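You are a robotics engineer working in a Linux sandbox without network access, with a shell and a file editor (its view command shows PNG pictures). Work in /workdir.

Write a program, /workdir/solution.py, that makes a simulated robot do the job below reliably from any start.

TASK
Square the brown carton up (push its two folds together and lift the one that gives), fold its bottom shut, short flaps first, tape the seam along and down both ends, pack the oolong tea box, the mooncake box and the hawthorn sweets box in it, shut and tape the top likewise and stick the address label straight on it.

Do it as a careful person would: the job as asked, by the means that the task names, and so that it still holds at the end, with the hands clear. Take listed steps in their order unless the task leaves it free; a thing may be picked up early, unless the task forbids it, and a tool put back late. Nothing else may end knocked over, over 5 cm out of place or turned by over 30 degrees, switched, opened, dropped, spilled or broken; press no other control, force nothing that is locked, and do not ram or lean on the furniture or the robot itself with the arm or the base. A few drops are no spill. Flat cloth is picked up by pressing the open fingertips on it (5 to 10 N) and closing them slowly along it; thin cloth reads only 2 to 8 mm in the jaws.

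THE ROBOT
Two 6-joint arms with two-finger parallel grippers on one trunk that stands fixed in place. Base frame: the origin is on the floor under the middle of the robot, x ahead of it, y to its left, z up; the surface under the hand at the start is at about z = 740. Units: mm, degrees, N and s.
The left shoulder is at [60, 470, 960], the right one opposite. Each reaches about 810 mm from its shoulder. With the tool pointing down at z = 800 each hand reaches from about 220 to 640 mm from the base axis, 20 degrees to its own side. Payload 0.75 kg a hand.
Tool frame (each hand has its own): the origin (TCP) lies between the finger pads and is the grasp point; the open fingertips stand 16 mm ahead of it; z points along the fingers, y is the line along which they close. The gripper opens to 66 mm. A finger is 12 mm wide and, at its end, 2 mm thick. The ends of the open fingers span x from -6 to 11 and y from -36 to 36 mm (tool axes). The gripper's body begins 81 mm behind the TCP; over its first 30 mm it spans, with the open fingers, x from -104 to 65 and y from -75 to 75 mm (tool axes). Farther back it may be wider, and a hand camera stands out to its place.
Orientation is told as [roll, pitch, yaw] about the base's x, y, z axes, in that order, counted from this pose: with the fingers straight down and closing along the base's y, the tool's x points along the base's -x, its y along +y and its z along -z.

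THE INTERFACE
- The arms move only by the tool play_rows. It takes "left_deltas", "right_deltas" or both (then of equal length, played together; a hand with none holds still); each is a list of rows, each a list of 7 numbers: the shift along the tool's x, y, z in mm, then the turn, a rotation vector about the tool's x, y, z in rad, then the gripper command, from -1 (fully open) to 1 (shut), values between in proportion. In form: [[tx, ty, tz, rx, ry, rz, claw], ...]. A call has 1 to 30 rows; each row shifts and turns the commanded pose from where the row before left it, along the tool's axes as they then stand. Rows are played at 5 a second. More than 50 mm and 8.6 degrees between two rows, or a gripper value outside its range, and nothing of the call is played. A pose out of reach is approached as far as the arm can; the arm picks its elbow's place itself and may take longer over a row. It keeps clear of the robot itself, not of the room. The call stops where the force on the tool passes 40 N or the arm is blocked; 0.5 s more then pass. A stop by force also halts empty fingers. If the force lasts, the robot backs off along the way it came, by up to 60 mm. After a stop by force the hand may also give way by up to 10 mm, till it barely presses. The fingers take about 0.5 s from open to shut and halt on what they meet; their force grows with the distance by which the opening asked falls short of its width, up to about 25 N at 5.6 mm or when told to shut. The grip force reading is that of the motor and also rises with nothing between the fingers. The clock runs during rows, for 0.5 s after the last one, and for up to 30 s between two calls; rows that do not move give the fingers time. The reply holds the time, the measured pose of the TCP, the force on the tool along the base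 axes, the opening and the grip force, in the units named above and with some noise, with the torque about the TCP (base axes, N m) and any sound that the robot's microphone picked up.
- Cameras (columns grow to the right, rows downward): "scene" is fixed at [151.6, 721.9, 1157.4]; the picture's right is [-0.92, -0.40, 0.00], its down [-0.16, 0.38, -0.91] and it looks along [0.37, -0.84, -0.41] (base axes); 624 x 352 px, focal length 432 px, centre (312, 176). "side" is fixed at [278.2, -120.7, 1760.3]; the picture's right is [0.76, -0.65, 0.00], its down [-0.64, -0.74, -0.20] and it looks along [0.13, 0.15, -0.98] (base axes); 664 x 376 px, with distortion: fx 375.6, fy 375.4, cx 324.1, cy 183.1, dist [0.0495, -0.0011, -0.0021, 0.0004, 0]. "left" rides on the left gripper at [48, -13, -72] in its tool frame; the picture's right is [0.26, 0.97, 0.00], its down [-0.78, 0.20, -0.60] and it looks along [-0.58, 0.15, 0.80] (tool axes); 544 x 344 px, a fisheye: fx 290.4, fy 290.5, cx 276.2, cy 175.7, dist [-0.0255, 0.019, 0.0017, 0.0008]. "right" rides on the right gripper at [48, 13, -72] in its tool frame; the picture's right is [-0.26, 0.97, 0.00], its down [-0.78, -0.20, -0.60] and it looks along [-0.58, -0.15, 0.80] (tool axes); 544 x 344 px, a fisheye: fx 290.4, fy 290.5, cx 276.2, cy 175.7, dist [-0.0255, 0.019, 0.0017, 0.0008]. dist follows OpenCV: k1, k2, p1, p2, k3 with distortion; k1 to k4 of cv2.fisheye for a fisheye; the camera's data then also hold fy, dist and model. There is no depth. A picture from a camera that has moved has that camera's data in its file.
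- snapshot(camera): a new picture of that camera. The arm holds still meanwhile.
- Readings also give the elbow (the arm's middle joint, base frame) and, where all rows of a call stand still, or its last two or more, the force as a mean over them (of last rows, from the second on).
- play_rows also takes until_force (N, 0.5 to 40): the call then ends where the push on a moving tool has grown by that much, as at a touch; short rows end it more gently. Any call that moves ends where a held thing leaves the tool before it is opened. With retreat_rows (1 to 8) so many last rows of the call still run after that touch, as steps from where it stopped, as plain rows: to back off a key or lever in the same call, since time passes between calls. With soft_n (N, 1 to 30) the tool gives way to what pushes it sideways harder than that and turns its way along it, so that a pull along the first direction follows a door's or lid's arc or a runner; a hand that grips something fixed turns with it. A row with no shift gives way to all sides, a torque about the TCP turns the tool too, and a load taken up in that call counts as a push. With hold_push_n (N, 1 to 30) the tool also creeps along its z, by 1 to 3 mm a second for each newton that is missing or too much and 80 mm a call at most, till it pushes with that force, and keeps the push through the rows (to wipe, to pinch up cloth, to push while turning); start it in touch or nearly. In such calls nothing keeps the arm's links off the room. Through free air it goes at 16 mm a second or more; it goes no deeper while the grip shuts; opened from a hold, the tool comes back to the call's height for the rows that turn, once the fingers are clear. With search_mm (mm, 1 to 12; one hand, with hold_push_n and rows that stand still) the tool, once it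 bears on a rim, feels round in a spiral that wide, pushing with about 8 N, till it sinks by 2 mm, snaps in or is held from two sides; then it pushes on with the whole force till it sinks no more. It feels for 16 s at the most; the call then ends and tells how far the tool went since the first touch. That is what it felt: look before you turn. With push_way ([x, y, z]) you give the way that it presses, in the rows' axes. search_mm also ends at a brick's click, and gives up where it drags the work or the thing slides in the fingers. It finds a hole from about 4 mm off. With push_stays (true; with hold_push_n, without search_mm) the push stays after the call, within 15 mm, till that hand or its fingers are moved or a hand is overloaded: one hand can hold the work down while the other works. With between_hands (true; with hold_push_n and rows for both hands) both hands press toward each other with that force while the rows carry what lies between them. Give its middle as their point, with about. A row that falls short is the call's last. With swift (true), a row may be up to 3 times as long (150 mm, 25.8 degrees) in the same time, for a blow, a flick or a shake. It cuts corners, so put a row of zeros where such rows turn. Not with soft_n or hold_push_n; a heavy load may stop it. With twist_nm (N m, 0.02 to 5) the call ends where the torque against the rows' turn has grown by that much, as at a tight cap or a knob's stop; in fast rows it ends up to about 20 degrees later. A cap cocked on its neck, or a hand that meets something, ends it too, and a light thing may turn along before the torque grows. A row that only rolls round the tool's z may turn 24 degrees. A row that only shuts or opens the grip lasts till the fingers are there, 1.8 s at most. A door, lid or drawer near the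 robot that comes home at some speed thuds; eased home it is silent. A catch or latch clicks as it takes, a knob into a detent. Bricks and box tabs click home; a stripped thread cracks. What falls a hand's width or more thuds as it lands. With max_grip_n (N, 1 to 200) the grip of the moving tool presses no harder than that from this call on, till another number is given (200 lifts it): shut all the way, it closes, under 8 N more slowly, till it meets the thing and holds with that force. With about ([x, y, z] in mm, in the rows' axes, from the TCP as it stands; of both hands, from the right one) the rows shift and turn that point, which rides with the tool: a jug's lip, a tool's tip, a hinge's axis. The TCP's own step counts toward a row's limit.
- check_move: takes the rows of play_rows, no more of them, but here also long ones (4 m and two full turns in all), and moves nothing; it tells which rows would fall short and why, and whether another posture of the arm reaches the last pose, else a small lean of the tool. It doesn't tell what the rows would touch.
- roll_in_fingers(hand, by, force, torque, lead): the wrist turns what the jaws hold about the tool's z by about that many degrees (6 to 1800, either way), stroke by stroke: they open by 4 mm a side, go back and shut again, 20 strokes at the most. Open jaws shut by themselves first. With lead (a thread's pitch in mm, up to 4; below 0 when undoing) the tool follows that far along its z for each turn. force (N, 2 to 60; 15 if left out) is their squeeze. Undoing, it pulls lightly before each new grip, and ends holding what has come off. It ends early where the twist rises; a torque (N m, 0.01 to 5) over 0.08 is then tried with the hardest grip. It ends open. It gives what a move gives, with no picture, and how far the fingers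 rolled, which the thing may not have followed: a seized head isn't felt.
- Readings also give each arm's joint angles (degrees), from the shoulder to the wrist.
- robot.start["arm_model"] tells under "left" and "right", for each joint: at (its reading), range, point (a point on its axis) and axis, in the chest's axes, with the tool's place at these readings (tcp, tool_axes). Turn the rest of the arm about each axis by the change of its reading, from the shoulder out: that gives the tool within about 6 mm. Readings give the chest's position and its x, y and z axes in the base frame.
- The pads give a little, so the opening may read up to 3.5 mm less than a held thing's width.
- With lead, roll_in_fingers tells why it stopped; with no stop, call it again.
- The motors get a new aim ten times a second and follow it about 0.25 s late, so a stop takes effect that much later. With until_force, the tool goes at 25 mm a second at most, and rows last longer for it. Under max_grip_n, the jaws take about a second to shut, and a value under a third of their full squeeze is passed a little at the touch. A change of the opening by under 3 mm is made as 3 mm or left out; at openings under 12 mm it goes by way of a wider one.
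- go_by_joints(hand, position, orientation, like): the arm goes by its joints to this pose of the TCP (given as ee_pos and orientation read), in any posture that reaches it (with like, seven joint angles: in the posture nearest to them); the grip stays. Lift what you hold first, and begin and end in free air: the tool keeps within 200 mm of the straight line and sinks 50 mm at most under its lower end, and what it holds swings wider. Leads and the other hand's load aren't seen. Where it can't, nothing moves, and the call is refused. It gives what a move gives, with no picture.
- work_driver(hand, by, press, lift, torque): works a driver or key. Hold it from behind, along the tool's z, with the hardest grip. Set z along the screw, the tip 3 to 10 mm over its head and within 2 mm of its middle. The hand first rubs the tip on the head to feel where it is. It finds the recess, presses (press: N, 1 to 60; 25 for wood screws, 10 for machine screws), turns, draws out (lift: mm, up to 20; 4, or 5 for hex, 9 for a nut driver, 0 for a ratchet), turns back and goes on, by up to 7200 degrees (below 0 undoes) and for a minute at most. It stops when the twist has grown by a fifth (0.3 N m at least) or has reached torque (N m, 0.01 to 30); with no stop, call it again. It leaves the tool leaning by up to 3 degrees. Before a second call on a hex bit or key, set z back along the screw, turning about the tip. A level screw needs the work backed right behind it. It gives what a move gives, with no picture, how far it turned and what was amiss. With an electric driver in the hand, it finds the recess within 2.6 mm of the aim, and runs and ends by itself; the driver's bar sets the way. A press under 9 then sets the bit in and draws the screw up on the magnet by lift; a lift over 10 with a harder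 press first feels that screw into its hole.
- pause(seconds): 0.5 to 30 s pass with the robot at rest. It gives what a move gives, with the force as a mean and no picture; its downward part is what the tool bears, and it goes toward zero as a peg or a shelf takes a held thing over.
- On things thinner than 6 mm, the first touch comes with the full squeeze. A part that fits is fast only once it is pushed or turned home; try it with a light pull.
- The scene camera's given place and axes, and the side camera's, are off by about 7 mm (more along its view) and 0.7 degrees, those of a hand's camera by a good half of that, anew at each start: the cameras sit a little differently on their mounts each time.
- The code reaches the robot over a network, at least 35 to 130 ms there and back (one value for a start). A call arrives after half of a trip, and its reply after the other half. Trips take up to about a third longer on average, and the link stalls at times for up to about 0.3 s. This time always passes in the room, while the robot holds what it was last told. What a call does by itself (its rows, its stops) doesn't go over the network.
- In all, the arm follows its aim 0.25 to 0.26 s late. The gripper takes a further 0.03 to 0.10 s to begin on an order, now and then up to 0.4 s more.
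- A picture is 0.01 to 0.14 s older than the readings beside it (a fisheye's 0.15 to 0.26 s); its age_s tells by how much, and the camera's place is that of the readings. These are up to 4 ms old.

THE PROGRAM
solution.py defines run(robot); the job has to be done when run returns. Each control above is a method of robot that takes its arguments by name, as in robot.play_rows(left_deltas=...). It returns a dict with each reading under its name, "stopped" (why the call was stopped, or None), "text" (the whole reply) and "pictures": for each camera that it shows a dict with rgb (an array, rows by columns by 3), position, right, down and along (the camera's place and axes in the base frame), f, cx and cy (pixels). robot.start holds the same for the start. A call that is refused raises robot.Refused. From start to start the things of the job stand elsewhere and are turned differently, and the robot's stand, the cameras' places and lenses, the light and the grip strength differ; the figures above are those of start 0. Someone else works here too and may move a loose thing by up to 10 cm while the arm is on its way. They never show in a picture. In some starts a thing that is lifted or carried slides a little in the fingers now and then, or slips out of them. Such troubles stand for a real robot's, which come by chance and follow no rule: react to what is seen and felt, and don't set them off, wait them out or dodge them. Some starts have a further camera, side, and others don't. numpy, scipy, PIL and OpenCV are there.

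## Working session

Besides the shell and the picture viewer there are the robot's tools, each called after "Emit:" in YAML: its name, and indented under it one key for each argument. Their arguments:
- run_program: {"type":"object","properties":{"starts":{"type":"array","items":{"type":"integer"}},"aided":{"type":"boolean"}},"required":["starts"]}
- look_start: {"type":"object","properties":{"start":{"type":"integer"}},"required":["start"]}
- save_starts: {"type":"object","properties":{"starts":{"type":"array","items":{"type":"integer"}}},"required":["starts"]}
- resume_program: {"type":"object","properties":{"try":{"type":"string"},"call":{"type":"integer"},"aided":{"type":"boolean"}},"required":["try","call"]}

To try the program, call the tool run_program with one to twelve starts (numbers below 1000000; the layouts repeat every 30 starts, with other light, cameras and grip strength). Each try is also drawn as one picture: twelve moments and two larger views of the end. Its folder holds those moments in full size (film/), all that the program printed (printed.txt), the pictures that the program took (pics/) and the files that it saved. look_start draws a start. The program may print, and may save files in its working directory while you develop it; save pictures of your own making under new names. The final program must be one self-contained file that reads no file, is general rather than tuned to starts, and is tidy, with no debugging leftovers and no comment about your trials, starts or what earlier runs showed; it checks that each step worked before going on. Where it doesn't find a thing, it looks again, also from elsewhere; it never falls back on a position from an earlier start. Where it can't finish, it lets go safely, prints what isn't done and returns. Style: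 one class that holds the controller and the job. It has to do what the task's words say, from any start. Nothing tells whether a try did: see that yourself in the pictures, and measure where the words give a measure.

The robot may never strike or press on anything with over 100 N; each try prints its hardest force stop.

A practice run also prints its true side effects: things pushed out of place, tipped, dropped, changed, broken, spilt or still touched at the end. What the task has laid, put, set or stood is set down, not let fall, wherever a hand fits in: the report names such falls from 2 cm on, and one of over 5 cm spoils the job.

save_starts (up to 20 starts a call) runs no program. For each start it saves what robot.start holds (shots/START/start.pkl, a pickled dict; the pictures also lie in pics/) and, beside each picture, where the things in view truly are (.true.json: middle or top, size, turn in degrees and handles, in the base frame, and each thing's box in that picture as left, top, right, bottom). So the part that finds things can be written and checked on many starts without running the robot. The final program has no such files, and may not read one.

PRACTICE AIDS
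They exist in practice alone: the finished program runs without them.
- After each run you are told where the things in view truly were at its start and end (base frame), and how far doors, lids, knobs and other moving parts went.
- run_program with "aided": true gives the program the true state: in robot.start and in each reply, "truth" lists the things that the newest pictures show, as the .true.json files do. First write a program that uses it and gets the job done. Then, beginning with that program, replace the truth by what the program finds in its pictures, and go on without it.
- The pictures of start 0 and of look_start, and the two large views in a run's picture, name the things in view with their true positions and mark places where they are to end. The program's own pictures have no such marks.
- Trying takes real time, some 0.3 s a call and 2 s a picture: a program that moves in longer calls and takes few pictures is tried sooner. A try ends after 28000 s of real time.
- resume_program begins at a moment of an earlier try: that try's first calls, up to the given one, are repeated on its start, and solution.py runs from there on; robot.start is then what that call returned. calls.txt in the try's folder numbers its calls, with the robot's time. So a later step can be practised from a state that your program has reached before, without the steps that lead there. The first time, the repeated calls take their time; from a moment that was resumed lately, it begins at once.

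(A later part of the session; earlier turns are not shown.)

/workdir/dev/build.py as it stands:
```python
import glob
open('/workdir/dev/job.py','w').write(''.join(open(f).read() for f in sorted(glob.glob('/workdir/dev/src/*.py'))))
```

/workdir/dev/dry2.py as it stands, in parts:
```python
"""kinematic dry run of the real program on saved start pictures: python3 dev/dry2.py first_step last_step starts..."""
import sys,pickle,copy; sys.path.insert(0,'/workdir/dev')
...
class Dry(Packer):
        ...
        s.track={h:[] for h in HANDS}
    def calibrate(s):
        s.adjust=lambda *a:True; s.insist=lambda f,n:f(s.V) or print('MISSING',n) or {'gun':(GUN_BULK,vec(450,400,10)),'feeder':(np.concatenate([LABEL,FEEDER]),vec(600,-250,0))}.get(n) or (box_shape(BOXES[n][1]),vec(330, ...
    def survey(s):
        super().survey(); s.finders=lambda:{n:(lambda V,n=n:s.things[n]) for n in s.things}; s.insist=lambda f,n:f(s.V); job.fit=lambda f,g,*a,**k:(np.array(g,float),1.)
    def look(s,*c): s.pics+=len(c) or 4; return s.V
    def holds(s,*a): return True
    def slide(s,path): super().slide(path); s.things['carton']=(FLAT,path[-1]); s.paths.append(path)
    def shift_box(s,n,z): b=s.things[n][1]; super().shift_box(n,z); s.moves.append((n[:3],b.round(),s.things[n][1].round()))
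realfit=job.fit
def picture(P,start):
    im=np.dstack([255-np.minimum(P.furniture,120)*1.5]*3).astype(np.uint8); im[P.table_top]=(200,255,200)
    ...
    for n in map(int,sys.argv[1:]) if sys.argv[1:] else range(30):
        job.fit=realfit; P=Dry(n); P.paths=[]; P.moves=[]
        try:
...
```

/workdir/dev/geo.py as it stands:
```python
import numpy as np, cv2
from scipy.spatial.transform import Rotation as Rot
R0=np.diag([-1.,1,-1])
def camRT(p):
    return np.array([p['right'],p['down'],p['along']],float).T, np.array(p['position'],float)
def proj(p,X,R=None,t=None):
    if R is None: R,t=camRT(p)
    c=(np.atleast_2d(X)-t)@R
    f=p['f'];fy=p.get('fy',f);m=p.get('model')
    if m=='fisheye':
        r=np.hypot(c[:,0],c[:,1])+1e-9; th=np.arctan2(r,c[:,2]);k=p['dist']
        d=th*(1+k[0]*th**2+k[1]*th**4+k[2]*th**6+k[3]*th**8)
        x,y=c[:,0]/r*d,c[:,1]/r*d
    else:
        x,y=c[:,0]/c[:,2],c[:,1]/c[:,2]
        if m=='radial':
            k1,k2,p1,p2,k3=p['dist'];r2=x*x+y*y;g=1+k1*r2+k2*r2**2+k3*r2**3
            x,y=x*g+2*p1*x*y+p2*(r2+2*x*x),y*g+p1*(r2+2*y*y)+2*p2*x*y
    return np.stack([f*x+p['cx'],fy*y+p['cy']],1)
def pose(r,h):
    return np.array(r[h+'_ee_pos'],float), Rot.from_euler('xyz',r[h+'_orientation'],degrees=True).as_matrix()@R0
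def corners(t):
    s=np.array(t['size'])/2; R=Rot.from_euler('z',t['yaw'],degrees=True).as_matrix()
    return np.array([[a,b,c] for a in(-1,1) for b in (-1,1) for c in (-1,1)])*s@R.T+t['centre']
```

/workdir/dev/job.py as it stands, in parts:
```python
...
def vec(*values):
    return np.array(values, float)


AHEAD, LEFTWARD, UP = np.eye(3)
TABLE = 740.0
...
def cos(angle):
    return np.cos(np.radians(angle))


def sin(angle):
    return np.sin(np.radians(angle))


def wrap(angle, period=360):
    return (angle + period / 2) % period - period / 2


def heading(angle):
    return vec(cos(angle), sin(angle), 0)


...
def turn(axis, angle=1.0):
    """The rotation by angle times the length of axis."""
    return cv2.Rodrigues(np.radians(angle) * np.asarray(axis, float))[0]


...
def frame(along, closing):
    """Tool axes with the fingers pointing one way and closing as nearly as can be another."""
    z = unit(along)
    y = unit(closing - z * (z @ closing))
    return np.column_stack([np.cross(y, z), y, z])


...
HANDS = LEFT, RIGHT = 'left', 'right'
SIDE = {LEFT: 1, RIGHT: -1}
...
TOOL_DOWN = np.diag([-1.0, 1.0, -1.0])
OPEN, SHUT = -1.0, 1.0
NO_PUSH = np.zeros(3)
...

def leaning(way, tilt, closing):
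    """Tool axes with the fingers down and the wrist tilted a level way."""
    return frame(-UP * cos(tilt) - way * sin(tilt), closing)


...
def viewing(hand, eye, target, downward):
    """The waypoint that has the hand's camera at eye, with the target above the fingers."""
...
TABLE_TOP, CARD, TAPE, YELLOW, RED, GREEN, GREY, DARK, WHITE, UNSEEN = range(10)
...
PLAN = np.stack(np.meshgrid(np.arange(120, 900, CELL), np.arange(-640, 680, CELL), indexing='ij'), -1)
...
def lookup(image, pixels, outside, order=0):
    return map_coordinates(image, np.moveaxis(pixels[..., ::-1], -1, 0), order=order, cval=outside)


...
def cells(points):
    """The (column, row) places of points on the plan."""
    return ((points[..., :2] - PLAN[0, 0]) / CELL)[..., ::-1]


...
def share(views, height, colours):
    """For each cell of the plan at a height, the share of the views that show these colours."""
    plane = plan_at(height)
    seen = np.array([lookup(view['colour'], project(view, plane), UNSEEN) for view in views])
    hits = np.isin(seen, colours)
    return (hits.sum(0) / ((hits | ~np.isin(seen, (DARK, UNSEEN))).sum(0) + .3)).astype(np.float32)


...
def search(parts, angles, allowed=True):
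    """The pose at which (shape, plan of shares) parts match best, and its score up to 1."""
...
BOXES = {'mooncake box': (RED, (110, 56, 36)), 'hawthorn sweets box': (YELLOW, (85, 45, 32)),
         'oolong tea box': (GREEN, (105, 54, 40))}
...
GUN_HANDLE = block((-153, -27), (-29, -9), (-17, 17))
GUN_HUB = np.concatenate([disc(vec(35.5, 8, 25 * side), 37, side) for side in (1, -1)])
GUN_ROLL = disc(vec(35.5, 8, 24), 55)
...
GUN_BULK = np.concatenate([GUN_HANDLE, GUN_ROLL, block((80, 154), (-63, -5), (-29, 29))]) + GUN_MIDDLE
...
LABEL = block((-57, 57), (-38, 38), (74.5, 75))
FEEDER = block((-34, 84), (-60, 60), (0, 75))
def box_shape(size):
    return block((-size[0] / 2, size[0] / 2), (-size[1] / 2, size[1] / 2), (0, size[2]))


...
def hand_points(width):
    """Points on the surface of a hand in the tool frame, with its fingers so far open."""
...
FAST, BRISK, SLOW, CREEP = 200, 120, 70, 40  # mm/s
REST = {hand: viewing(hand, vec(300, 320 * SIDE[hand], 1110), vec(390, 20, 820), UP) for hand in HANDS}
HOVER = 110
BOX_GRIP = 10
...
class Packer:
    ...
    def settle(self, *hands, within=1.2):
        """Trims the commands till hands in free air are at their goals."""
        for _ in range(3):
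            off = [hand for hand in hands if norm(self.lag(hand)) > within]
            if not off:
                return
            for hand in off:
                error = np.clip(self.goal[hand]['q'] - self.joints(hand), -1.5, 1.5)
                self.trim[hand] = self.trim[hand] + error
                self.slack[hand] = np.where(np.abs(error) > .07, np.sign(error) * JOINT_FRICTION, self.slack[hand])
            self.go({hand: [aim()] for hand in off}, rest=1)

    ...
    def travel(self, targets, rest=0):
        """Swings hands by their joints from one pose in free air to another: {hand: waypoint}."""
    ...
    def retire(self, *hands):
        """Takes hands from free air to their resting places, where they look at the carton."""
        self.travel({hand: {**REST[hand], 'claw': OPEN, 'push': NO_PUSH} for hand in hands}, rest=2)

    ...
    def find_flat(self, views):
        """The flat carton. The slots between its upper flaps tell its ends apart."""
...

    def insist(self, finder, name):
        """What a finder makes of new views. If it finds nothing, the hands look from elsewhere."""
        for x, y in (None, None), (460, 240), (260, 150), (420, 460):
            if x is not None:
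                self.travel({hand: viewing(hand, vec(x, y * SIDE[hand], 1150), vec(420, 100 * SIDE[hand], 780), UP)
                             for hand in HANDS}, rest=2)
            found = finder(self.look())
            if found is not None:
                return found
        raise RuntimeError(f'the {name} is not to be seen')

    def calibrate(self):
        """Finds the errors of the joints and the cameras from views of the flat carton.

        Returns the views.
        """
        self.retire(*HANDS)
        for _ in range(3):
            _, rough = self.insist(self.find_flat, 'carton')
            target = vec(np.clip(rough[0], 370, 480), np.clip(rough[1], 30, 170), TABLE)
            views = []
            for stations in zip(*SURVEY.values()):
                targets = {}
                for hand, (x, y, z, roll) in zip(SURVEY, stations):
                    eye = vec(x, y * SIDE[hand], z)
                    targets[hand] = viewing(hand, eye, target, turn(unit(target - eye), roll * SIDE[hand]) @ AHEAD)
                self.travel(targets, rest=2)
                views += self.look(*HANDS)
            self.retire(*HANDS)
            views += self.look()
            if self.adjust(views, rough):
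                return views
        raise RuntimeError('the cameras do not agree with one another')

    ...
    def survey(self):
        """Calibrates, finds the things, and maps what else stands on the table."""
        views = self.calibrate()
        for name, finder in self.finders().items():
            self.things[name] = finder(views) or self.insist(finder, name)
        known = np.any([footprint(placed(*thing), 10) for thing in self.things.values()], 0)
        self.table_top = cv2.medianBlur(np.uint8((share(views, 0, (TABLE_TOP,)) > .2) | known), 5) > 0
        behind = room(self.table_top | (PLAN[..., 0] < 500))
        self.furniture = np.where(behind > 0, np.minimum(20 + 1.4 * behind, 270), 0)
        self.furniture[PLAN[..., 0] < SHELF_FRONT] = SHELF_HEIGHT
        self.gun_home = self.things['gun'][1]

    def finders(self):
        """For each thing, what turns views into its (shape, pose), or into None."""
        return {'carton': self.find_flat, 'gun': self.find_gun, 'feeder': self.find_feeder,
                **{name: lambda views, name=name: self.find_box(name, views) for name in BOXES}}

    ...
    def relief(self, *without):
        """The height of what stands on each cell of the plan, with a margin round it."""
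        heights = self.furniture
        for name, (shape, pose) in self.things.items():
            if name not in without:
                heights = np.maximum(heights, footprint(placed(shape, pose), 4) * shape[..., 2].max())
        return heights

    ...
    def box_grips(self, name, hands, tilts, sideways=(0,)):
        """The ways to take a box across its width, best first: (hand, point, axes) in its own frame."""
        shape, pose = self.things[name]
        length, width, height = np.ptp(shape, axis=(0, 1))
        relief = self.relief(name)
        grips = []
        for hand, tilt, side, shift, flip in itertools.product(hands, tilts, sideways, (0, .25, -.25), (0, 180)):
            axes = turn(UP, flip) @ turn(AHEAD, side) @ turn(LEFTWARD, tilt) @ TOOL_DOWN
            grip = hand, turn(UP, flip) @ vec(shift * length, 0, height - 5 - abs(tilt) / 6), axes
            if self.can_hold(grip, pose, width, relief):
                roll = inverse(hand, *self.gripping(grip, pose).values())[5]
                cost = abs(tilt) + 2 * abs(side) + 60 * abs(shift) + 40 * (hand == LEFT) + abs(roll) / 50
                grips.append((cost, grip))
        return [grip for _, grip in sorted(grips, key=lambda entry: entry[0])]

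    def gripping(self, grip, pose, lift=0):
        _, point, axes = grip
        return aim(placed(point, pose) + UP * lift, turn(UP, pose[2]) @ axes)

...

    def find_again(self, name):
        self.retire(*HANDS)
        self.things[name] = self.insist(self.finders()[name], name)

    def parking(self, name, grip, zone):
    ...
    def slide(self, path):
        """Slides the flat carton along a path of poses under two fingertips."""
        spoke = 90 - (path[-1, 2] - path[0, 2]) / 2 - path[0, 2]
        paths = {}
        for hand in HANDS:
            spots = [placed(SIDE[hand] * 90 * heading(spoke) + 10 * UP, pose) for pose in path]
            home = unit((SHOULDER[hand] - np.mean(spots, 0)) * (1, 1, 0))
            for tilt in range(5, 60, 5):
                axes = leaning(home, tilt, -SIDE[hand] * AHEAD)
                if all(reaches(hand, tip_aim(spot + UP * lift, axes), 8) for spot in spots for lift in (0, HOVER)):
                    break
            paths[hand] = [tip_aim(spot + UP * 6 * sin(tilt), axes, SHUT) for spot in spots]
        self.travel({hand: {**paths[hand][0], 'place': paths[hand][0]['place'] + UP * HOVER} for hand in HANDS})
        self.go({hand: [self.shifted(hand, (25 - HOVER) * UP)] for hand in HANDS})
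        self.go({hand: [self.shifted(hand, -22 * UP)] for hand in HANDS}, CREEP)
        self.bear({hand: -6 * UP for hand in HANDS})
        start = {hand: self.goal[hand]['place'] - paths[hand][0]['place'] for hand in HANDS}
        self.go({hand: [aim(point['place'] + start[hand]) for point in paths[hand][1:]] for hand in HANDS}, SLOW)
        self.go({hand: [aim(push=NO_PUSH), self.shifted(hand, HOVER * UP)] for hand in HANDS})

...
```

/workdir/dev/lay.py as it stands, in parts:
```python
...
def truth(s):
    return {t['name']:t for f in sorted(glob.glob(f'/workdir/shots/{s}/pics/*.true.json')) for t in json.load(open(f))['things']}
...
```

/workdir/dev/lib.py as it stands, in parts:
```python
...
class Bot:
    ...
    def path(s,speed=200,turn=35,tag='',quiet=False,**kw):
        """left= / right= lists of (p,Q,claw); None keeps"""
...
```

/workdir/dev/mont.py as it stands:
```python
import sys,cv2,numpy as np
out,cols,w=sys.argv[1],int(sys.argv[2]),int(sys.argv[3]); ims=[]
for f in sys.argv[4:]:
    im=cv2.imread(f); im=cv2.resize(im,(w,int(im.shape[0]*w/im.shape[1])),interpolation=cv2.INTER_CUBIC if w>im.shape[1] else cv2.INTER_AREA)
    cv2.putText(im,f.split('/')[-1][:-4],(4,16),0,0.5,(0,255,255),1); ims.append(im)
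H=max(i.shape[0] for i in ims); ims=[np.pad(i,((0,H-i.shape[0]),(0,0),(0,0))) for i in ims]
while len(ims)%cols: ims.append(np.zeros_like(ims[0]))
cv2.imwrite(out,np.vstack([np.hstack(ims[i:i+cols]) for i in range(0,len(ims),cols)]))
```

View /workdir/v/m.png

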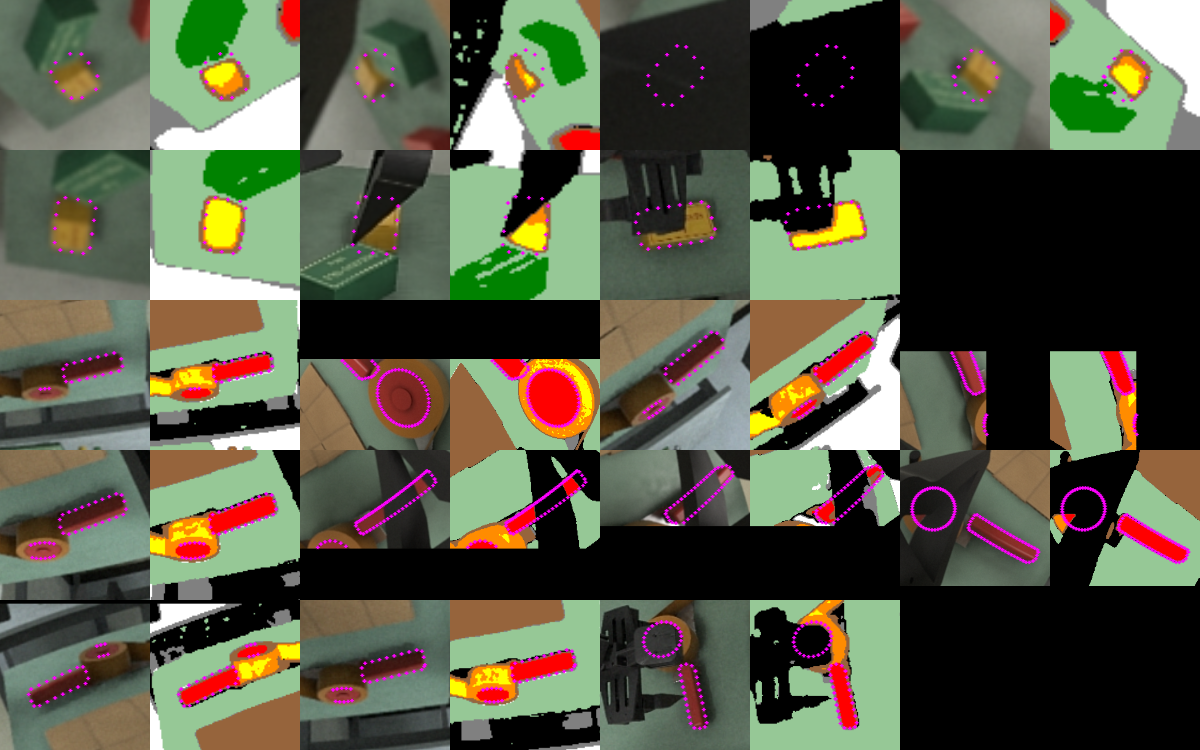

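```bash
cd /workdir; cat dev/design.py; ls -lt /tmp/*.py | head -20; grep -n "def gunR" -A8 dev/lib.py; grep -n "def truegun" -A14 dev/lib.py
```

```text
import sys; sys.path.insert(0,'/workdir/dev')
import lib,numpy as np,pickle
for f in ('00_base','10_vision','20_things'): exec(open(f'/workdir/dev/src/{f}.py').read())
np.set_printoptions(precision=1,suppress=True,linewidth=150)
rng=np.random.default_rng(1); P=pickle.load(open('/workdir/shots/7/start.pkl','rb'))['pictures']
BODY=np.concatenate([corners((-22,22),(-75,75),(-81,-112)),corners((45,65),(-30,30),(-82,-103)),corners((-65,-120),(-30,30),(-110,-150)),corners((-35,35),(-35,35),(-150,-235)),corners((-6,6),(-36,36),(16,))])
SD=np.r_[1.2,.5,.5,3,.8,2, .5,.5,.5,4,4,4]
def cam(h,q,v):
    p,Q=forward(h,q+v[:6]); t,C=camera_mount(h); return dict(P[h],eye=p+Q@(t+v[9:12]),axes=Q@turn(v[6:9])@C)
def info(h,q,pose):
    v=cam(h,q,np.zeros(12)); v['colour']=np.zeros((344,544),np.uint8)
    (a,b,t),u,n=outline(v,placed(FLAT,pose)); ok=~((u[:,1]>160)&(np.abs(u[:,0]-272)>60)&(np.abs(u[:,0]-272)<60+(u[:,1]-130)*2)); a,b,t,n=a[ok],b[ok],t[ok],n[ok]
    def f(x):
        X=placed(FLAT,pose+x[24:27]).reshape(-1,3); return (project(cam(h,q,x[:12] if h==LEFT else x[12:24]),X[a]*(1-t)+X[b]*t)*n).sum(1)
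    J=np.array([(f(e*1e-3)-f(e*0))/1e-3 for e in np.eye(27)]).T
    return J.T@J*.25
def pose(h,c,target):
    eye=vec(c[0],c[1]*SIDE[h],c[2]); along=unit(target-eye); w=viewing(h,eye,target,turn(along,c[3]*SIDE[h])@AHEAD); return w['place'],w['axes']
CP=[vec(420,80,-90),vec(490,140,-100),vec(420,190,0),vec(370,40,-120)]
def ok(h,c):
    for cp in CP:
        p,Q=pose(h,c,vec(*cp[:2],TABLE)); q=inverse(h,p,Q); X=p+BODY@Q.T
        if joint_margin(q)<10 or q[4]<18 or X[:,2].min()<900 or (X[:,2]-740-1.4*(X[:,0]-560)).min()<90 or (X[:,1]*SIDE[h]).min()<(70 if h==LEFT else -30) or X[:,0].min()<200: return False
    return True
tasks=[]
for h in HANDS:
    for p,z,y in [((375,15,900),(0,0,-1),(1,1,0)),((400,SIDE[h]*200,760),(0,-SIDE[h]*.5,-1),(1,0,0)),((400,SIDE[h]*350,770),(0,0,-1),(0,1,0)),((340,100*SIDE[h],888),(1,-.4*SIDE[h],-.3),(0,0,1)),((400,60*SIDE[h],915),(.3,-.7*SIDE[h],-.8),(1,0,0))]:
        q=inverse(h,vec(*p),frame(vec(*z),vec(*y))); J=np.zeros((6,27)); k=0 if h==LEFT else 12; p0,Q0=forward(h,q)
        for j in range(6):
            p1,Q1=forward(h,q+np.eye(6)[j]*.01); J[:,k+j]=np.r_[p1-p0,turn_of(Q1@Q0.T)*2]/.01
        tasks.append(J)
C={h:[] for h in HANDS}
for h in HANDS:
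    while len(C[h])<150:
        c=np.round(vec(rng.uniform(240,560),rng.uniform(0,480),rng.uniform(940,1200),rng.uniform(-150,150))/10)*10
        if ok(h,c): C[h].append((c,[info(h,inverse(h,*pose(h,c,vec(*cp[:2],TABLE))),cp) for cp in CP[:3]]))
prior=np.diag(1/np.r_[SD,SD,50,50,20]**2)
def cost(sel):
    out=[]
    for k in range(3):
        S=np.linalg.inv(prior+sum(C[h][i][1][k] for h in HANDS for i in sel[h])); out.append([np.trace(J@S@J.T) for J in tasks])
    return np.sqrt(np.mean(out))
for N in (4,6,8):
    sel={h:list(range(N)) for h in HANDS}
    for it in range(3):
        for h in HANDS:
            for k in range(N):
                sel[h][k]=min((i for i in range(150) if i==sel[h][k] or i not in sel[h]),key=lambda i:cost({**sel,h:sel[h][:k]+[i]+sel[h][k+1:]}))
    print(N,cost(sel))
    if N==6:
      for h in HANDS:
        for i in sel[h]: print(h,C[h][i][0],inverse(h,*pose(h,C[h][i][0],vec(420,100,740))))
-rw-r--r-- 1 agent agent 1171 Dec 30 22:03 /tmp/t1.py
-rw-r--r-- 1 agent agent  355 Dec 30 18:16 /tmp/a.py
-rw-r--r-- 1 agent agent 1658 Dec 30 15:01 /tmp/t.py
141:def gunR(d,beta):
142-    d=unit(d); c,s=np.cos(np.radians(beta)),np.sin(np.radians(beta))
143-    X=-UP*c-d*s; Y=-d*c+UP*s
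144-    return np.array([X,Y,np.cross(X,Y)]).T
145-from scipy.optimize import least_squares
146-def truegun(b,G0):
147-    t=b.truth['red tape gun']; c=A(*t['centre'])
148-    def res(v):
149-        G=Rot.from_rotvec(v).as_matrix()@G0
146:def truegun(b,G0):
147-    t=b.truth['red tape gun']; c=A(*t['centre'])
148-    def res(v):
149-        G=Rot.from_rotvec(v).as_matrix()@G0
150-        dy=(np.degrees(np.arctan2(G[1,0],G[0,0]))-t['yaw']+180)%360-180
151-        return np.r_[G@A(-93.5,-17.5,0)+c-t['handles'][0],dy*np.hypot(G[0,0],G[1,0])*1.5,1.5*(np.degrees(np.arccos(G[2,2]))-t['tilt']),2*np.abs(G[2])@A(153.5,62.5,29)-np.diff(t['foot_top_z'])]
152-    G=Rot.from_rotvec(least_squares(res,np.zeros(3)).x).as_matrix()@G0
153-    return c,G
154-DRY=False
155-def gunrep(b,d=A(0,1,0)):
156-    if DRY: return
157-    pg,Qg=b.mem['grip']; p,Q=b.at('left'); G0=Q@Qg.T; c,G=truegun(b,G0)
158-    print('      roller true',c+G@ROLLER,'read',p+G0@(ROLLER-pg),'beta %.0f'%np.degrees(np.arctan2(-G[:,0]@d,-G[2,0])),'err(gun axes)',np.degrees(Rot.from_matrix(G0.T@G).as_rotvec()))
159-LO=A(-175,-104,2,-175,-105,-175); HI=A(175,70,178,175,126,175)
160-def readq(r,h):
```

```bash
cd /workdir; python3 dev/lay.py >/dev/null; ls runs/039_start7 runs/040_start7 runs/041_start7; cat runs/040_start7/printed.txt | cut -c1-220
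```

```text
runs/039_start7:
calls.txt
film
film.png
pics
printed.txt
solution.py
t0.png
t1.png
t2.png

runs/040_start7:
calls.txt
film
film.png
pics
printed.txt
solution.py
t10.png
t2.png
t4.png
t6.png
t8.png
t9.png

runs/041_start7:
calls.txt
film
film.png
pics
printed.txt
solution.py
t0.png
t1.png
      !! ['heard: rip']
(105, -4, 25)   roller s,n,z [86.2  0.5 10.1] beta 32 F d,n,z [-3.9  2.1  4.6] w 22.7 [301.0, 55.0, 861.0]
(118, -4, 45)   roller s,n,z [131.4   0.3 -13.1] beta 42 F d,n,z [-3.9 -0.6 -2.3] w 21.8 [301.0, 55.0, 861.0]
(116, -25, 65)   roller s,n,z [124.5   4.8 -31. ] beta 63 F d,n,z [-3.3  1.  -3.7] w 21.8 [301.0, 55.0, 861.0]
(106, -50, 70)   roller s,n,z [116.8   9.1 -53.5] beta 68 F d,n,z [ 3.1 -0.7  0.2] w 21.8 [301.0, 55.0, 861.0]
      !! ["left hand out of reach, approached as far as the arm can: row 2 (row 2: the arm would meet the robot's body; short by 6.0 mm and 0.0 degrees)"]
(106, -70, 70)   roller s,n,z [116.   11.1 -66.9] beta 68 F d,n,z [0.5 0.3 0.7] w 21.8 [301.0, 55.0, 861.0]
(106, -70, 50)   roller s,n,z [124.5   4.9 -77.5] beta 47 F d,n,z [-0.8 -0.  -7.6] w 21.8 [301.0, 55.0, 861.0]
(106, -70, 30)   roller s,n,z [133.7   5.8 -66.4] beta 26 F d,n,z [11.8  0.8 -0.7] w 21.8 [302.0, 55.0, 861.0]
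(106, -70, 15)   roller s,n,z [148.6   6.2 -51.7] beta 7 F d,n,z [12.3  1.   8.3] w 23.0 [303.0, 51.0, 861.0]
      !! ['heard: snap']
(150, -70, 15)   roller s,n,z [170.2  16.5 -70.6] beta 9 F d,n,z [-4.8 -0.9 -4.3] w 22.7 [303.0, 51.0, 861.0]
(180, 0, 15)   roller s,n,z [204.2  11.6  -5.3] beta 9 F d,n,z [-0.   0.4 -6.5] w 22.4 [303.0, 51.0, 861.0]
      T [303.0, 51.0, 861.0] -76.0 90 kb=90 kt=0 kw=87 fb=90 ft=0 lb=90 lt=0 lw=92 rb=90 rt=0 rw=92
```

View /workdir/v/m.png

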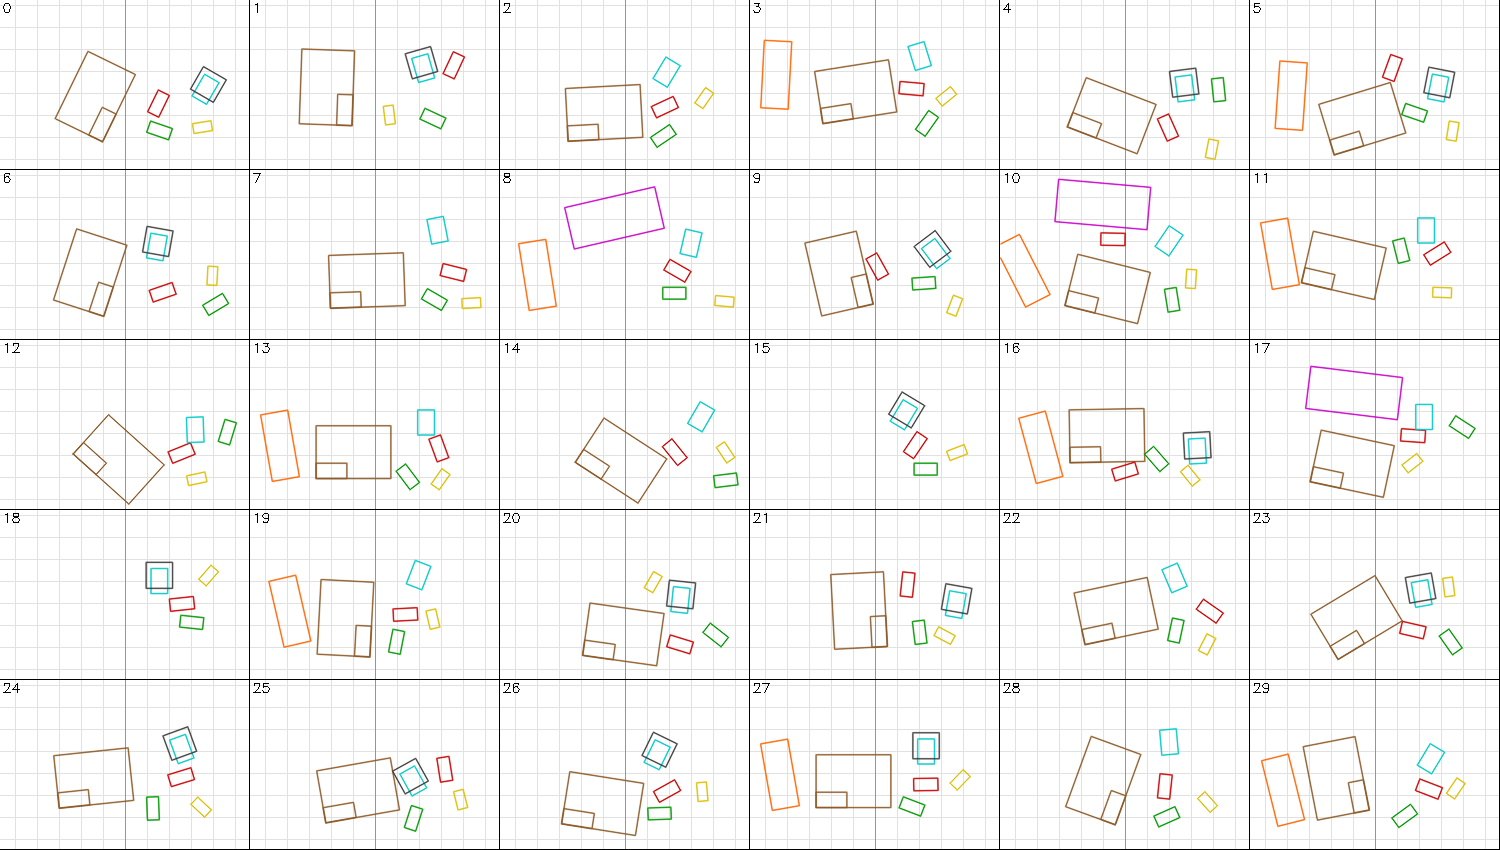

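```bash
cd /workdir; python3 dev/mont.py v/m.png 3 600 runs/039_start7/t0.png runs/039_start7/t1.png runs/040_start7/t4.png runs/040_start7/t8.png runs/041_start7/t0.png runs/041_start7/t1.png; cat runs/039_start7/printed.txt | cut -c1-200 | tail -24; cat runs/041_start7/printed.txt | cut -c1-900; ls v/ | head -50
```

```text
#69   r 379 12 939 | -1 -48 100 | lag -5 1 14 | F -5 -4 4 | w 36.8
      T [300.0, 54.0, 861.0] -75.0 90 kb=90 kt=0 kw=87 fb=83 ft=1 lb=90 lt=0 lw=92 rb=90 rt=0 rw=92
#70   r 384 16 934 | -2 -50 100 | lag -0 5 34 | F 2 1 13 | w 36.8
      T [300.0, 54.0, 861.0] -75.0 90 kb=90 kt=0 kw=87 fb=90 ft=1 lb=90 lt=0 lw=92 rb=90 rt=0 rw=92
#71   r 384 16 934 | -2 -50 100 | lag -0 6 34 | F 1 1 16 | w 36.8
      T [300.0, 54.0, 861.0] -75.0 90 kb=89 kt=0 kw=87 fb=90 ft=1 lb=90 lt=0 lw=92 rb=90 rt=0 rw=92
#75   l 382 327 759 | 0 -34 12 | lag -2 -0 6 | F -4 1 5 | w 53.1
#76   l 386 326 761 | 0 -35 12 | lag -2 -1 5 | F -3 2 2 | w 53.1
#78 grip  l 386 325 762 | 0 -35 12 | lag -2 -2 6 | F -3 2 2 | w 21.8
      roller true [ 580.7  335.5 1016.7] read [ 583.5  335.2 1021.7] beta -41 err(gun axes) [-1.9  1.9  0.2]
      T [300.0, 54.0, 861.0] -75.0 90 kb=89 kt=0 kw=87 fb=90 ft=1 lb=90 lt=0 lw=92 rb=90 rt=0 rw=92
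#80   l 373 123 1164 | 24 52 -152 | lag -1 5 1 | F -1 5 -6 | w 21.8
      roller true [364.9 107.5 965.4] read [368.1 103.  965.9] beta 14 err(gun axes) [-1.7 -0.4 -0.3]
#81   l 372 121 1129 | 24 52 -151 | lag -1 3 4 | F 1 -1 -2 | w 21.8
      roller true [364.3 107.5 930.6] read [367.3 101.5 931.3] beta 14 err(gun axes) [-1.7 -0.3 -0.7]
      !! ['heard: rip']
#82   l 375 122 1124 | 28 54 -149 | lag 1 3 23 | F -0 -1 16 | w 21.8
      roller true [371.1 104.5 925.2] read [379.6  98.1 925.8] beta 15 err(gun axes) [-1.5 -1.9 -0.8]
      T [301.0, 55.0, 861.0] -75.0 90 kb=90 kt=0 kw=87 fb=90 ft=0 lb=90 lt=0 lw=92 rb=90 rt=0 rw=92
      !! ['heard: rip']
#84   l 361 190 1118 | 31 52 -146 | lag -1 -3 17 | F 1 -5 12 | w 22.4
      roller true [361.6 146.6 925. ] read [363.8 157.5 921.7] beta 23 err(gun axes) [-1.8 -0.7  4.5]
      T [301.0, 55.0, 861.0] -75.0 90 kb=90 kt=0 kw=87 fb=90 ft=0 lb=90 lt=0 lw=92 rb=90 rt=0 rw=92
['oolong tea box', 'mooncake box', 'hawthorn sweets box', 'address label', 'red tape gun']
[{'name': 'brown carton inside', 'top': [373.0, 68.0, 906.0], 'size': [188.0, 128.0], 'yaw': -76.0}, {'name': 'red tape gun', 'centre': [495.0, 310.0, 1125.0], 'size': [307.0, 125.0, 58.0], 'yaw': -48.0, 'tilt': 95, 'foot_top_z': [960.0, 1289.0], 'handles': [[476.0, 341.0, 1212.0]]}]
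a.png
all_scene0.png
all_scene1.png
all_side0.png
all_side1.png
b.png
b0.png
b1.png
b2.png
c-20.png
c-40.png
c0.png
m.png
s0_left.png
s0_right.png
s0_scene.png
s0_side.png
```

View /workdir/v/m.png

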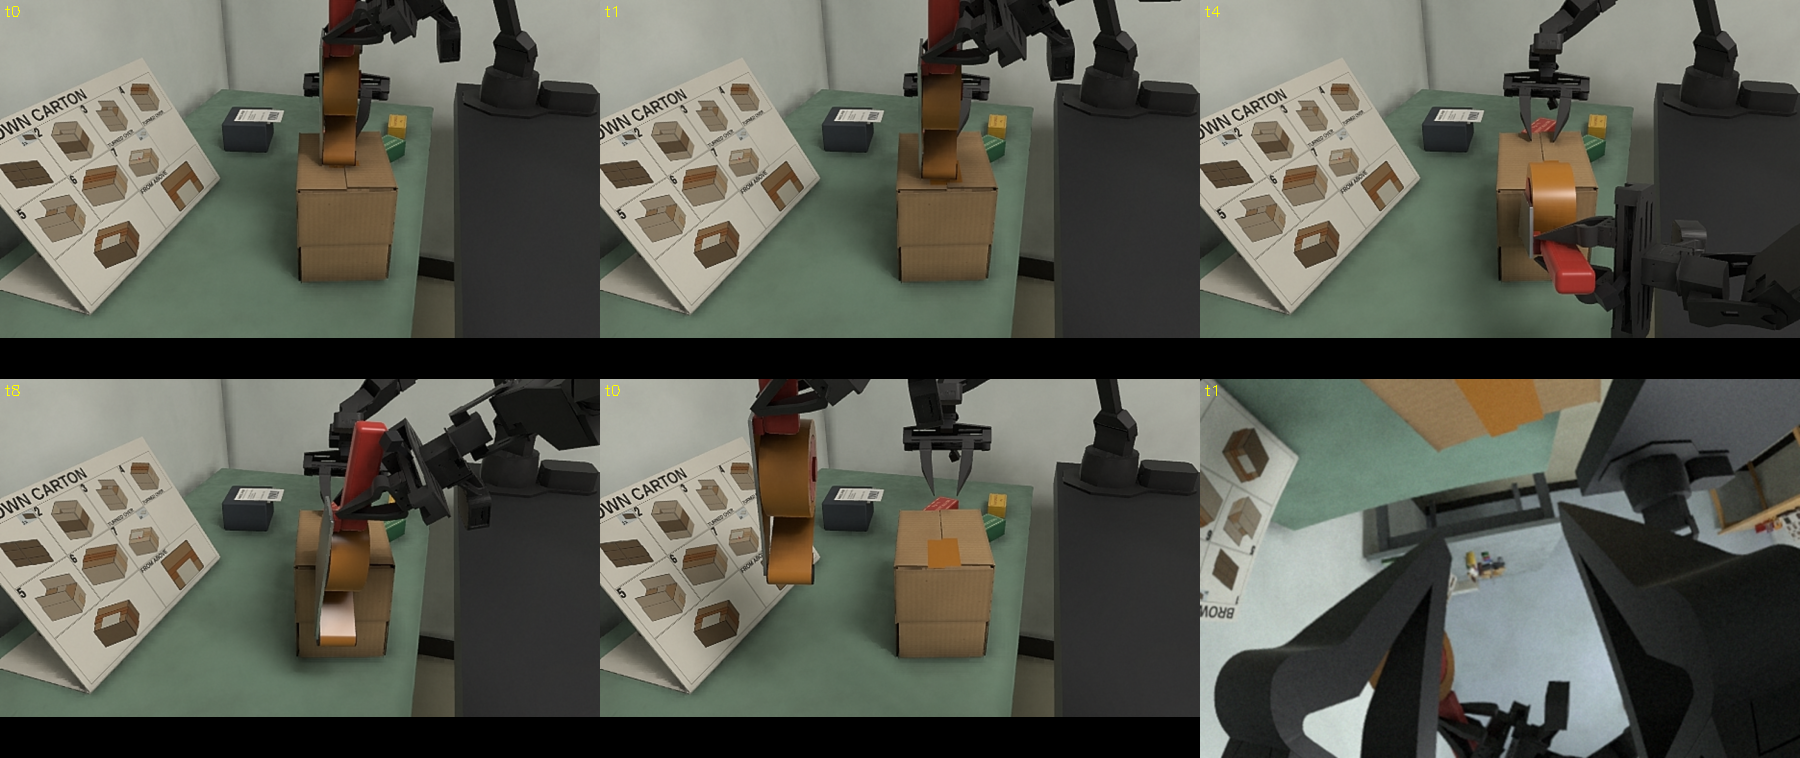

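```bash
cd /workdir; python3 - <<'E'
import re
def sub(f,a,b,n=1):
    s=open(f).read(); assert a in s,(f,a); open(f,'w').write(s.replace(a,b,n))
B,V,T,C,TB=[f'dev/src/{n}.py' for n in('00_base','10_vision','20_things','30_core','40_table')]
sub(B,'''def leaning(way, tilt, closing):
    """Tool axes with the fingers down and the wrist tilted a level way."""
    return frame(-UP * cos(tilt) - way * sin(tilt), closing)
''','''def facing(angle, tilt, roll=0):
    """Tool axes with the fingers tilted from straight down toward a heading, the camera behind them.

    With roll the wrist also leans to the left of that heading.
    """
    return turn(UP, angle) @ turn(AHEAD, -roll) @ turn(LEFTWARD, -tilt) @ TOOL_DOWN
''')
sub(C,'''REST = {hand: viewing(hand, vec(300, 320 * SIDE[hand], 1110), vec(390, 20, 820), UP) for hand in HANDS}
''','''# Pairs of waypoints for looking: at the carton, at each hand's side of the table, and from elsewhere.
REST, OVERVIEW, *ELSEWHERE = (
    {hand: viewing(hand, vec(x, y * SIDE[hand], z), vec(at_x, at_y * SIDE[hand], at_z), UP) for hand in HANDS}
    for x, y, z, at_x, at_y, at_z in [(300, 320, 1110, 390, 0, 820), (290, 320, 1140, 440, 310, 740),
                                      (460, 240, 1150, 420, 60, 780), (260, 170, 1150, 420, 120, 780),
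                                      (420, 460, 1150, 440, 250, 760)])
''')
sub(C,'''    def insist(self, finder, name):
        """What a finder makes of new views. If it finds nothing, the hands look from elsewhere."""
        for x, y in (None, None), (460, 240), (260, 150), (420, 460):
            if x is not None:
                self.travel({hand: viewing(hand, vec(x, y * SIDE[hand], 1150), vec(420, 100 * SIDE[hand], 780), UP)
                             for hand in HANDS}, rest=2)
            found = finder(self.look())
''','''    def look_from(self, post, hands=HANDS):
        """Takes hands from free air to a post, open, and returns new views from all cameras."""
        self.travel({hand: {**post[hand], 'claw': OPEN, 'push': NO_PUSH} for hand in hands}, rest=2)
        return self.look()

    def insist(self, finder, name, hands=HANDS):
        """What a finder makes of new views. If it finds nothing, the hands look from elsewhere."""
        for post in [REST, OVERVIEW][::1 if name == 'carton' else -1] + ELSEWHERE:
            found = finder(self.look_from(post, hands))
''')
sub(C,'''        self.retire(*HANDS)
        for _ in range(3):
''','''        for _ in range(3):
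''')
sub(C,'''            self.retire(*HANDS)
            views += self.look()
''','''            views += self.look_from(OVERVIEW) + self.look_from(REST)
''')
sub(TB,'''        for name, finder in self.finders().items():
            self.things[name] = finder(views) or self.insist(finder, name)
''','''        for name, finder in self.finders().items():
            self.things[name] = finder(views[12:]) or self.insist(finder, name)
''')
sub(TB,'''    def find_again(self, name):
        self.retire(*HANDS)
        self.things[name] = self.insist(self.finders()[name], name)
''','''    def find_again(self, name, hands=HANDS):
        self.things[name] = self.insist(self.finders()[name], name, hands)
''')
sub(TB,'''            for tilt in range(5, 60, 5):
                axes = leaning(home, tilt, -SIDE[hand] * AHEAD)
''','''            for tilt in range(0, 56, 4):
                axes = turn(np.cross(UP, home), tilt) @ TOOL_DOWN
''')
sub(TB,'''            self.retire(*HANDS)
            views = self.look()
            moved = False
''','''            views = self.look_from(REST)
            moved = False
''')
sub(TB,'''axes = turn(UP, flip) @ turn(AHEAD, side) @ turn(LEFTWARD, tilt) @ TOOL_DOWN''','''axes = facing(flip, tilt, side)''')
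D='dev/dry2.py'
s=open(D).read(); i=s.index('    def calibrate(s):'); j=s.index('    def look(s,*c)')
s=s[:i]+'''    def calibrate(s):
        from pnp import truepose
        from lay import truth
        T=truth(s.n); fl=s.find_flat(s.V); gun=T.get('red tape gun')
        if gun: g=vec(*gun['centre'][:2],gun['yaw'])
        else: g=search([(GUN_HANDLE, share(s.V, 44, (RED,))), (GUN_HUB, share(s.V, 54, (RED,))),(GUN_ROLL, share(s.V, 50, (RED, TAPE, YELLOW)))],range(0,360,6),PLAN[...,1]>200)[0]
        L=T['address label']; s.things={'carton':fl,'gun':(GUN_BULK,g),'feeder':(np.concatenate([LABEL,FEEDER]),vec(*L['centre'][:2],wrap(L['yaw']+90,180))),**{n:(box_shape(BOXES[n][1]),vec(*T[n]['centre'][:2],T[n]['yaw'])) for n in BOXES}}
        s.finders=lambda:{n:(lambda V,n=n:s.things[n]) for n in s.things}; s.find_flat=lambda V:s.things['carton']; job.fit=lambda f,g,*a,**k:(np.array(g,float),1.)
        s.adjust=lambda *a:True; super().calibrate(); return s.V
'''+s[j:]
s=s.replace("job.fit=realfit; P=Dry(n)","job.fit=realfit; P=Dry(n); start={}")
open(D,'w').write(s)
E
python3 dev/build.py; time python3 dev/dry2.py 2>&1 | cut -c1-260
```

```text
FAIL the right hand does not reach [445.  -4. 768.]
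 0 moves 2 slides 0 end [483. 138. -26.] t=92 calls 42 pics 32 arms 86 joint 11 q6 4 <lay_out.slide r> room 20
FAIL the right hand does not reach [560.  83. 912.]
 1 moves 1 slides 0 end [543. 225.  -1.] t=65 calls 25 pics 30 arms 206 joint 20 q6 32 room 42
 2 moves 2 slides 1 end [420.  70. -90.] t=96 calls 46 pics 40 arms 41 joint 12 q6 27 room 44
 3 moves 1 slides 1 end [430.  70. -90.] t=80 calls 33 pics 38 arms 70 joint 11 q6 22 room 41
 4 moves 1 slides 1 end [420. 100. -90.] t=79 calls 33 pics 38 arms 40 joint 9 q6 27 room 44
FAIL a box is in the way
 5 moves 10 slides 0 end [392.  57. -73.] t=59 calls 24 pics 26 arms 177 joint 15 q6 25 room 50
 6 moves 1 slides 2 end [410. 100. -90.] t=97 calls 41 pics 46 arms 47 joint 10 q6 10 room 39
 7 moves 0 slides 1 end [420.  70. -90.] t=56 calls 20 pics 36 arms 30 joint 10 q6 19 room 44
 8 moves 2 slides 1 end [420.  70. -90.] t=98 calls 46 pics 40 arms 30 joint 10 q6 28 room 5 <shift_box.take_box ('r', 4, array([ 507., -246.,  771.]))>
FAIL the right hand does not reach [383. 110. 768.]
 9 moves 2 slides 0 end [480. 168.   9.] t=91 calls 42 pics 32 arms 92 joint 6 q6 11 room 18
FAIL a box is in the way
10 moves 10 slides 0 end [ 387.   88. -104.] t=60 calls 24 pics 26 arms 162 joint 14 q6 29 room 50
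11 moves 2 slides 1 end [430.  80. -90.] t=106 calls 46 pics 40 arms 76 joint 5 q6 18 room 3 <shift_box.take_box ('r', 17, array([ 620., -289.,  818.]))>
12 moves 1 slides 1 end [390.  40. -90.] t=80 calls 33 pics 38 arms 24 joint 14 q6 24 room 16
13 moves 1 slides 2 end [380.  70. -90.] t=95 calls 41 pics 46 arms 36 joint 9 q6 28 room 44
14 moves 1 slides 1 end [420.  70. -90.] t=78 calls 33 pics 38 arms 28 joint 9 q6 25 room 44
15 moves 2 slides 2 end [390.  70. -95.] t=120 calls 54 pics 48 arms 28 joint 10 q6 24 room 44
16 moves 2 slides 1 end [430.  70. -90.] t=105 calls 46 pics 40 arms 55 joint 12 q6 20 room 44
17 moves 2 slides 1 end [420.  70. -90.] t=98 calls 46 pics 40 arms 36 joint 11 q6 14 room 5 <shift_box.take_box ('r', 14, array([ 535., -172.,  820.]))>
18 moves 0 slides 2 end [420.  80. -90.] t=74 calls 28 pics 44 arms 35 joint 11 q6 27 room 44
19 moves 2 slides 2 end [420.  70. -90.] t=120 calls 54 pics 48 arms 28 joint 9 q6 19 room 41
FAIL a box is in the way
20 moves 10 slides 0 end [364.   3. -98.] t=59 calls 24 pics 26 arms 195 joint 13 q6 27 room 46
21 moves 2 slides 2 end [420.  60. -90.] t=122 calls 54 pics 48 arms 24 joint 9 q6 20 room 42
22 moves 1 slides 1 end [420.  70. -90.] t=80 calls 33 pics 38 arms 41 joint 11 q6 15 room 44
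23 moves 1 slides 1 end [390.  70. -90.] t=79 calls 33 pics 38 arms 43 joint 11 q6 25 room 44
24 moves 2 slides 1 end [430.  80. -90.] t=101 calls 46 pics 40 arms 79 joint 11 q6 16 room 37
25 moves 0 slides 1 end [420.  80. -90.] t=57 calls 20 pics 36 arms 47 joint 9 q6 23 room 44
26 moves 2 slides 1 end [400.  80. -90.] t=100 calls 46 pics 40 arms 36 joint 13 q6 28 room 44
27 moves 2 slides 1 end [430.  70. -90.] t=99 calls 46 pics 40 arms 62 joint 11 q6 25 room 43
28 moves 1 slides 2 end [420.  70. -90.] t=100 calls 41 pics 46 arms 36 joint 11 q6 19 room 41
FAIL the right hand does not reach [441.  40. 768.]
29 moves 2 slides 0 end [473. 174.  10.] t=89 calls 42 pics 32 arms 87 joint 7 q6 9 room 20
real	1m8.372s
user	1m4.817s
sys	0m1.847s
```

```bash
cd /workdir; cat > /tmp/t2.py <<'E'
import sys; sys.path.insert(0,'/workdir/dev')
from dry2 import *
for n in (5,10,20):
    job.fit=realfit; P=Dry(n); P.survey()
    for b in BOXES:
        pose=P.things[b][1]
        if pose[0]<540: continue
        G=P.box_grips(b,HANDS,(0,15,-15,30,-30,45,-45,55,-55),(0,10,-10)); print(n,b,pose,len(G),P.things['feeder'][1])
        rel=P.relief(b); P.relief=lambda *a:rel*0
        G=P.box_grips(b,HANDS,(0,15,-15,30,-30,45,-45,55,-55),(0,10,-10)); print('   no relief',len(G))
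        for g in G[:3]:
            w=P.gripping(g,pose); pts=w['place']+hand_points(66)@w['axes'].T; c=pts[:,2]-TABLE-lookup(rel,cells(pts),0); print('     ',g[0],g[1],g[2][:,2],c.min(),c.argmin(),pts[c.argmin()])
        del P.relief
E
python3 /tmp/t2.py
```

```text
5 mooncake box [616. -77. 160.] 0 [ 525. -285.  -11.]
   no relief 0
10 mooncake box [610.  57.  89.] 0 [ 603. -198.  -34.]
   no relief 0
20 hawthorn sweets box [ 597. -126.  150.] 0 [ 516. -250.   -6.]
   no relief 0
```

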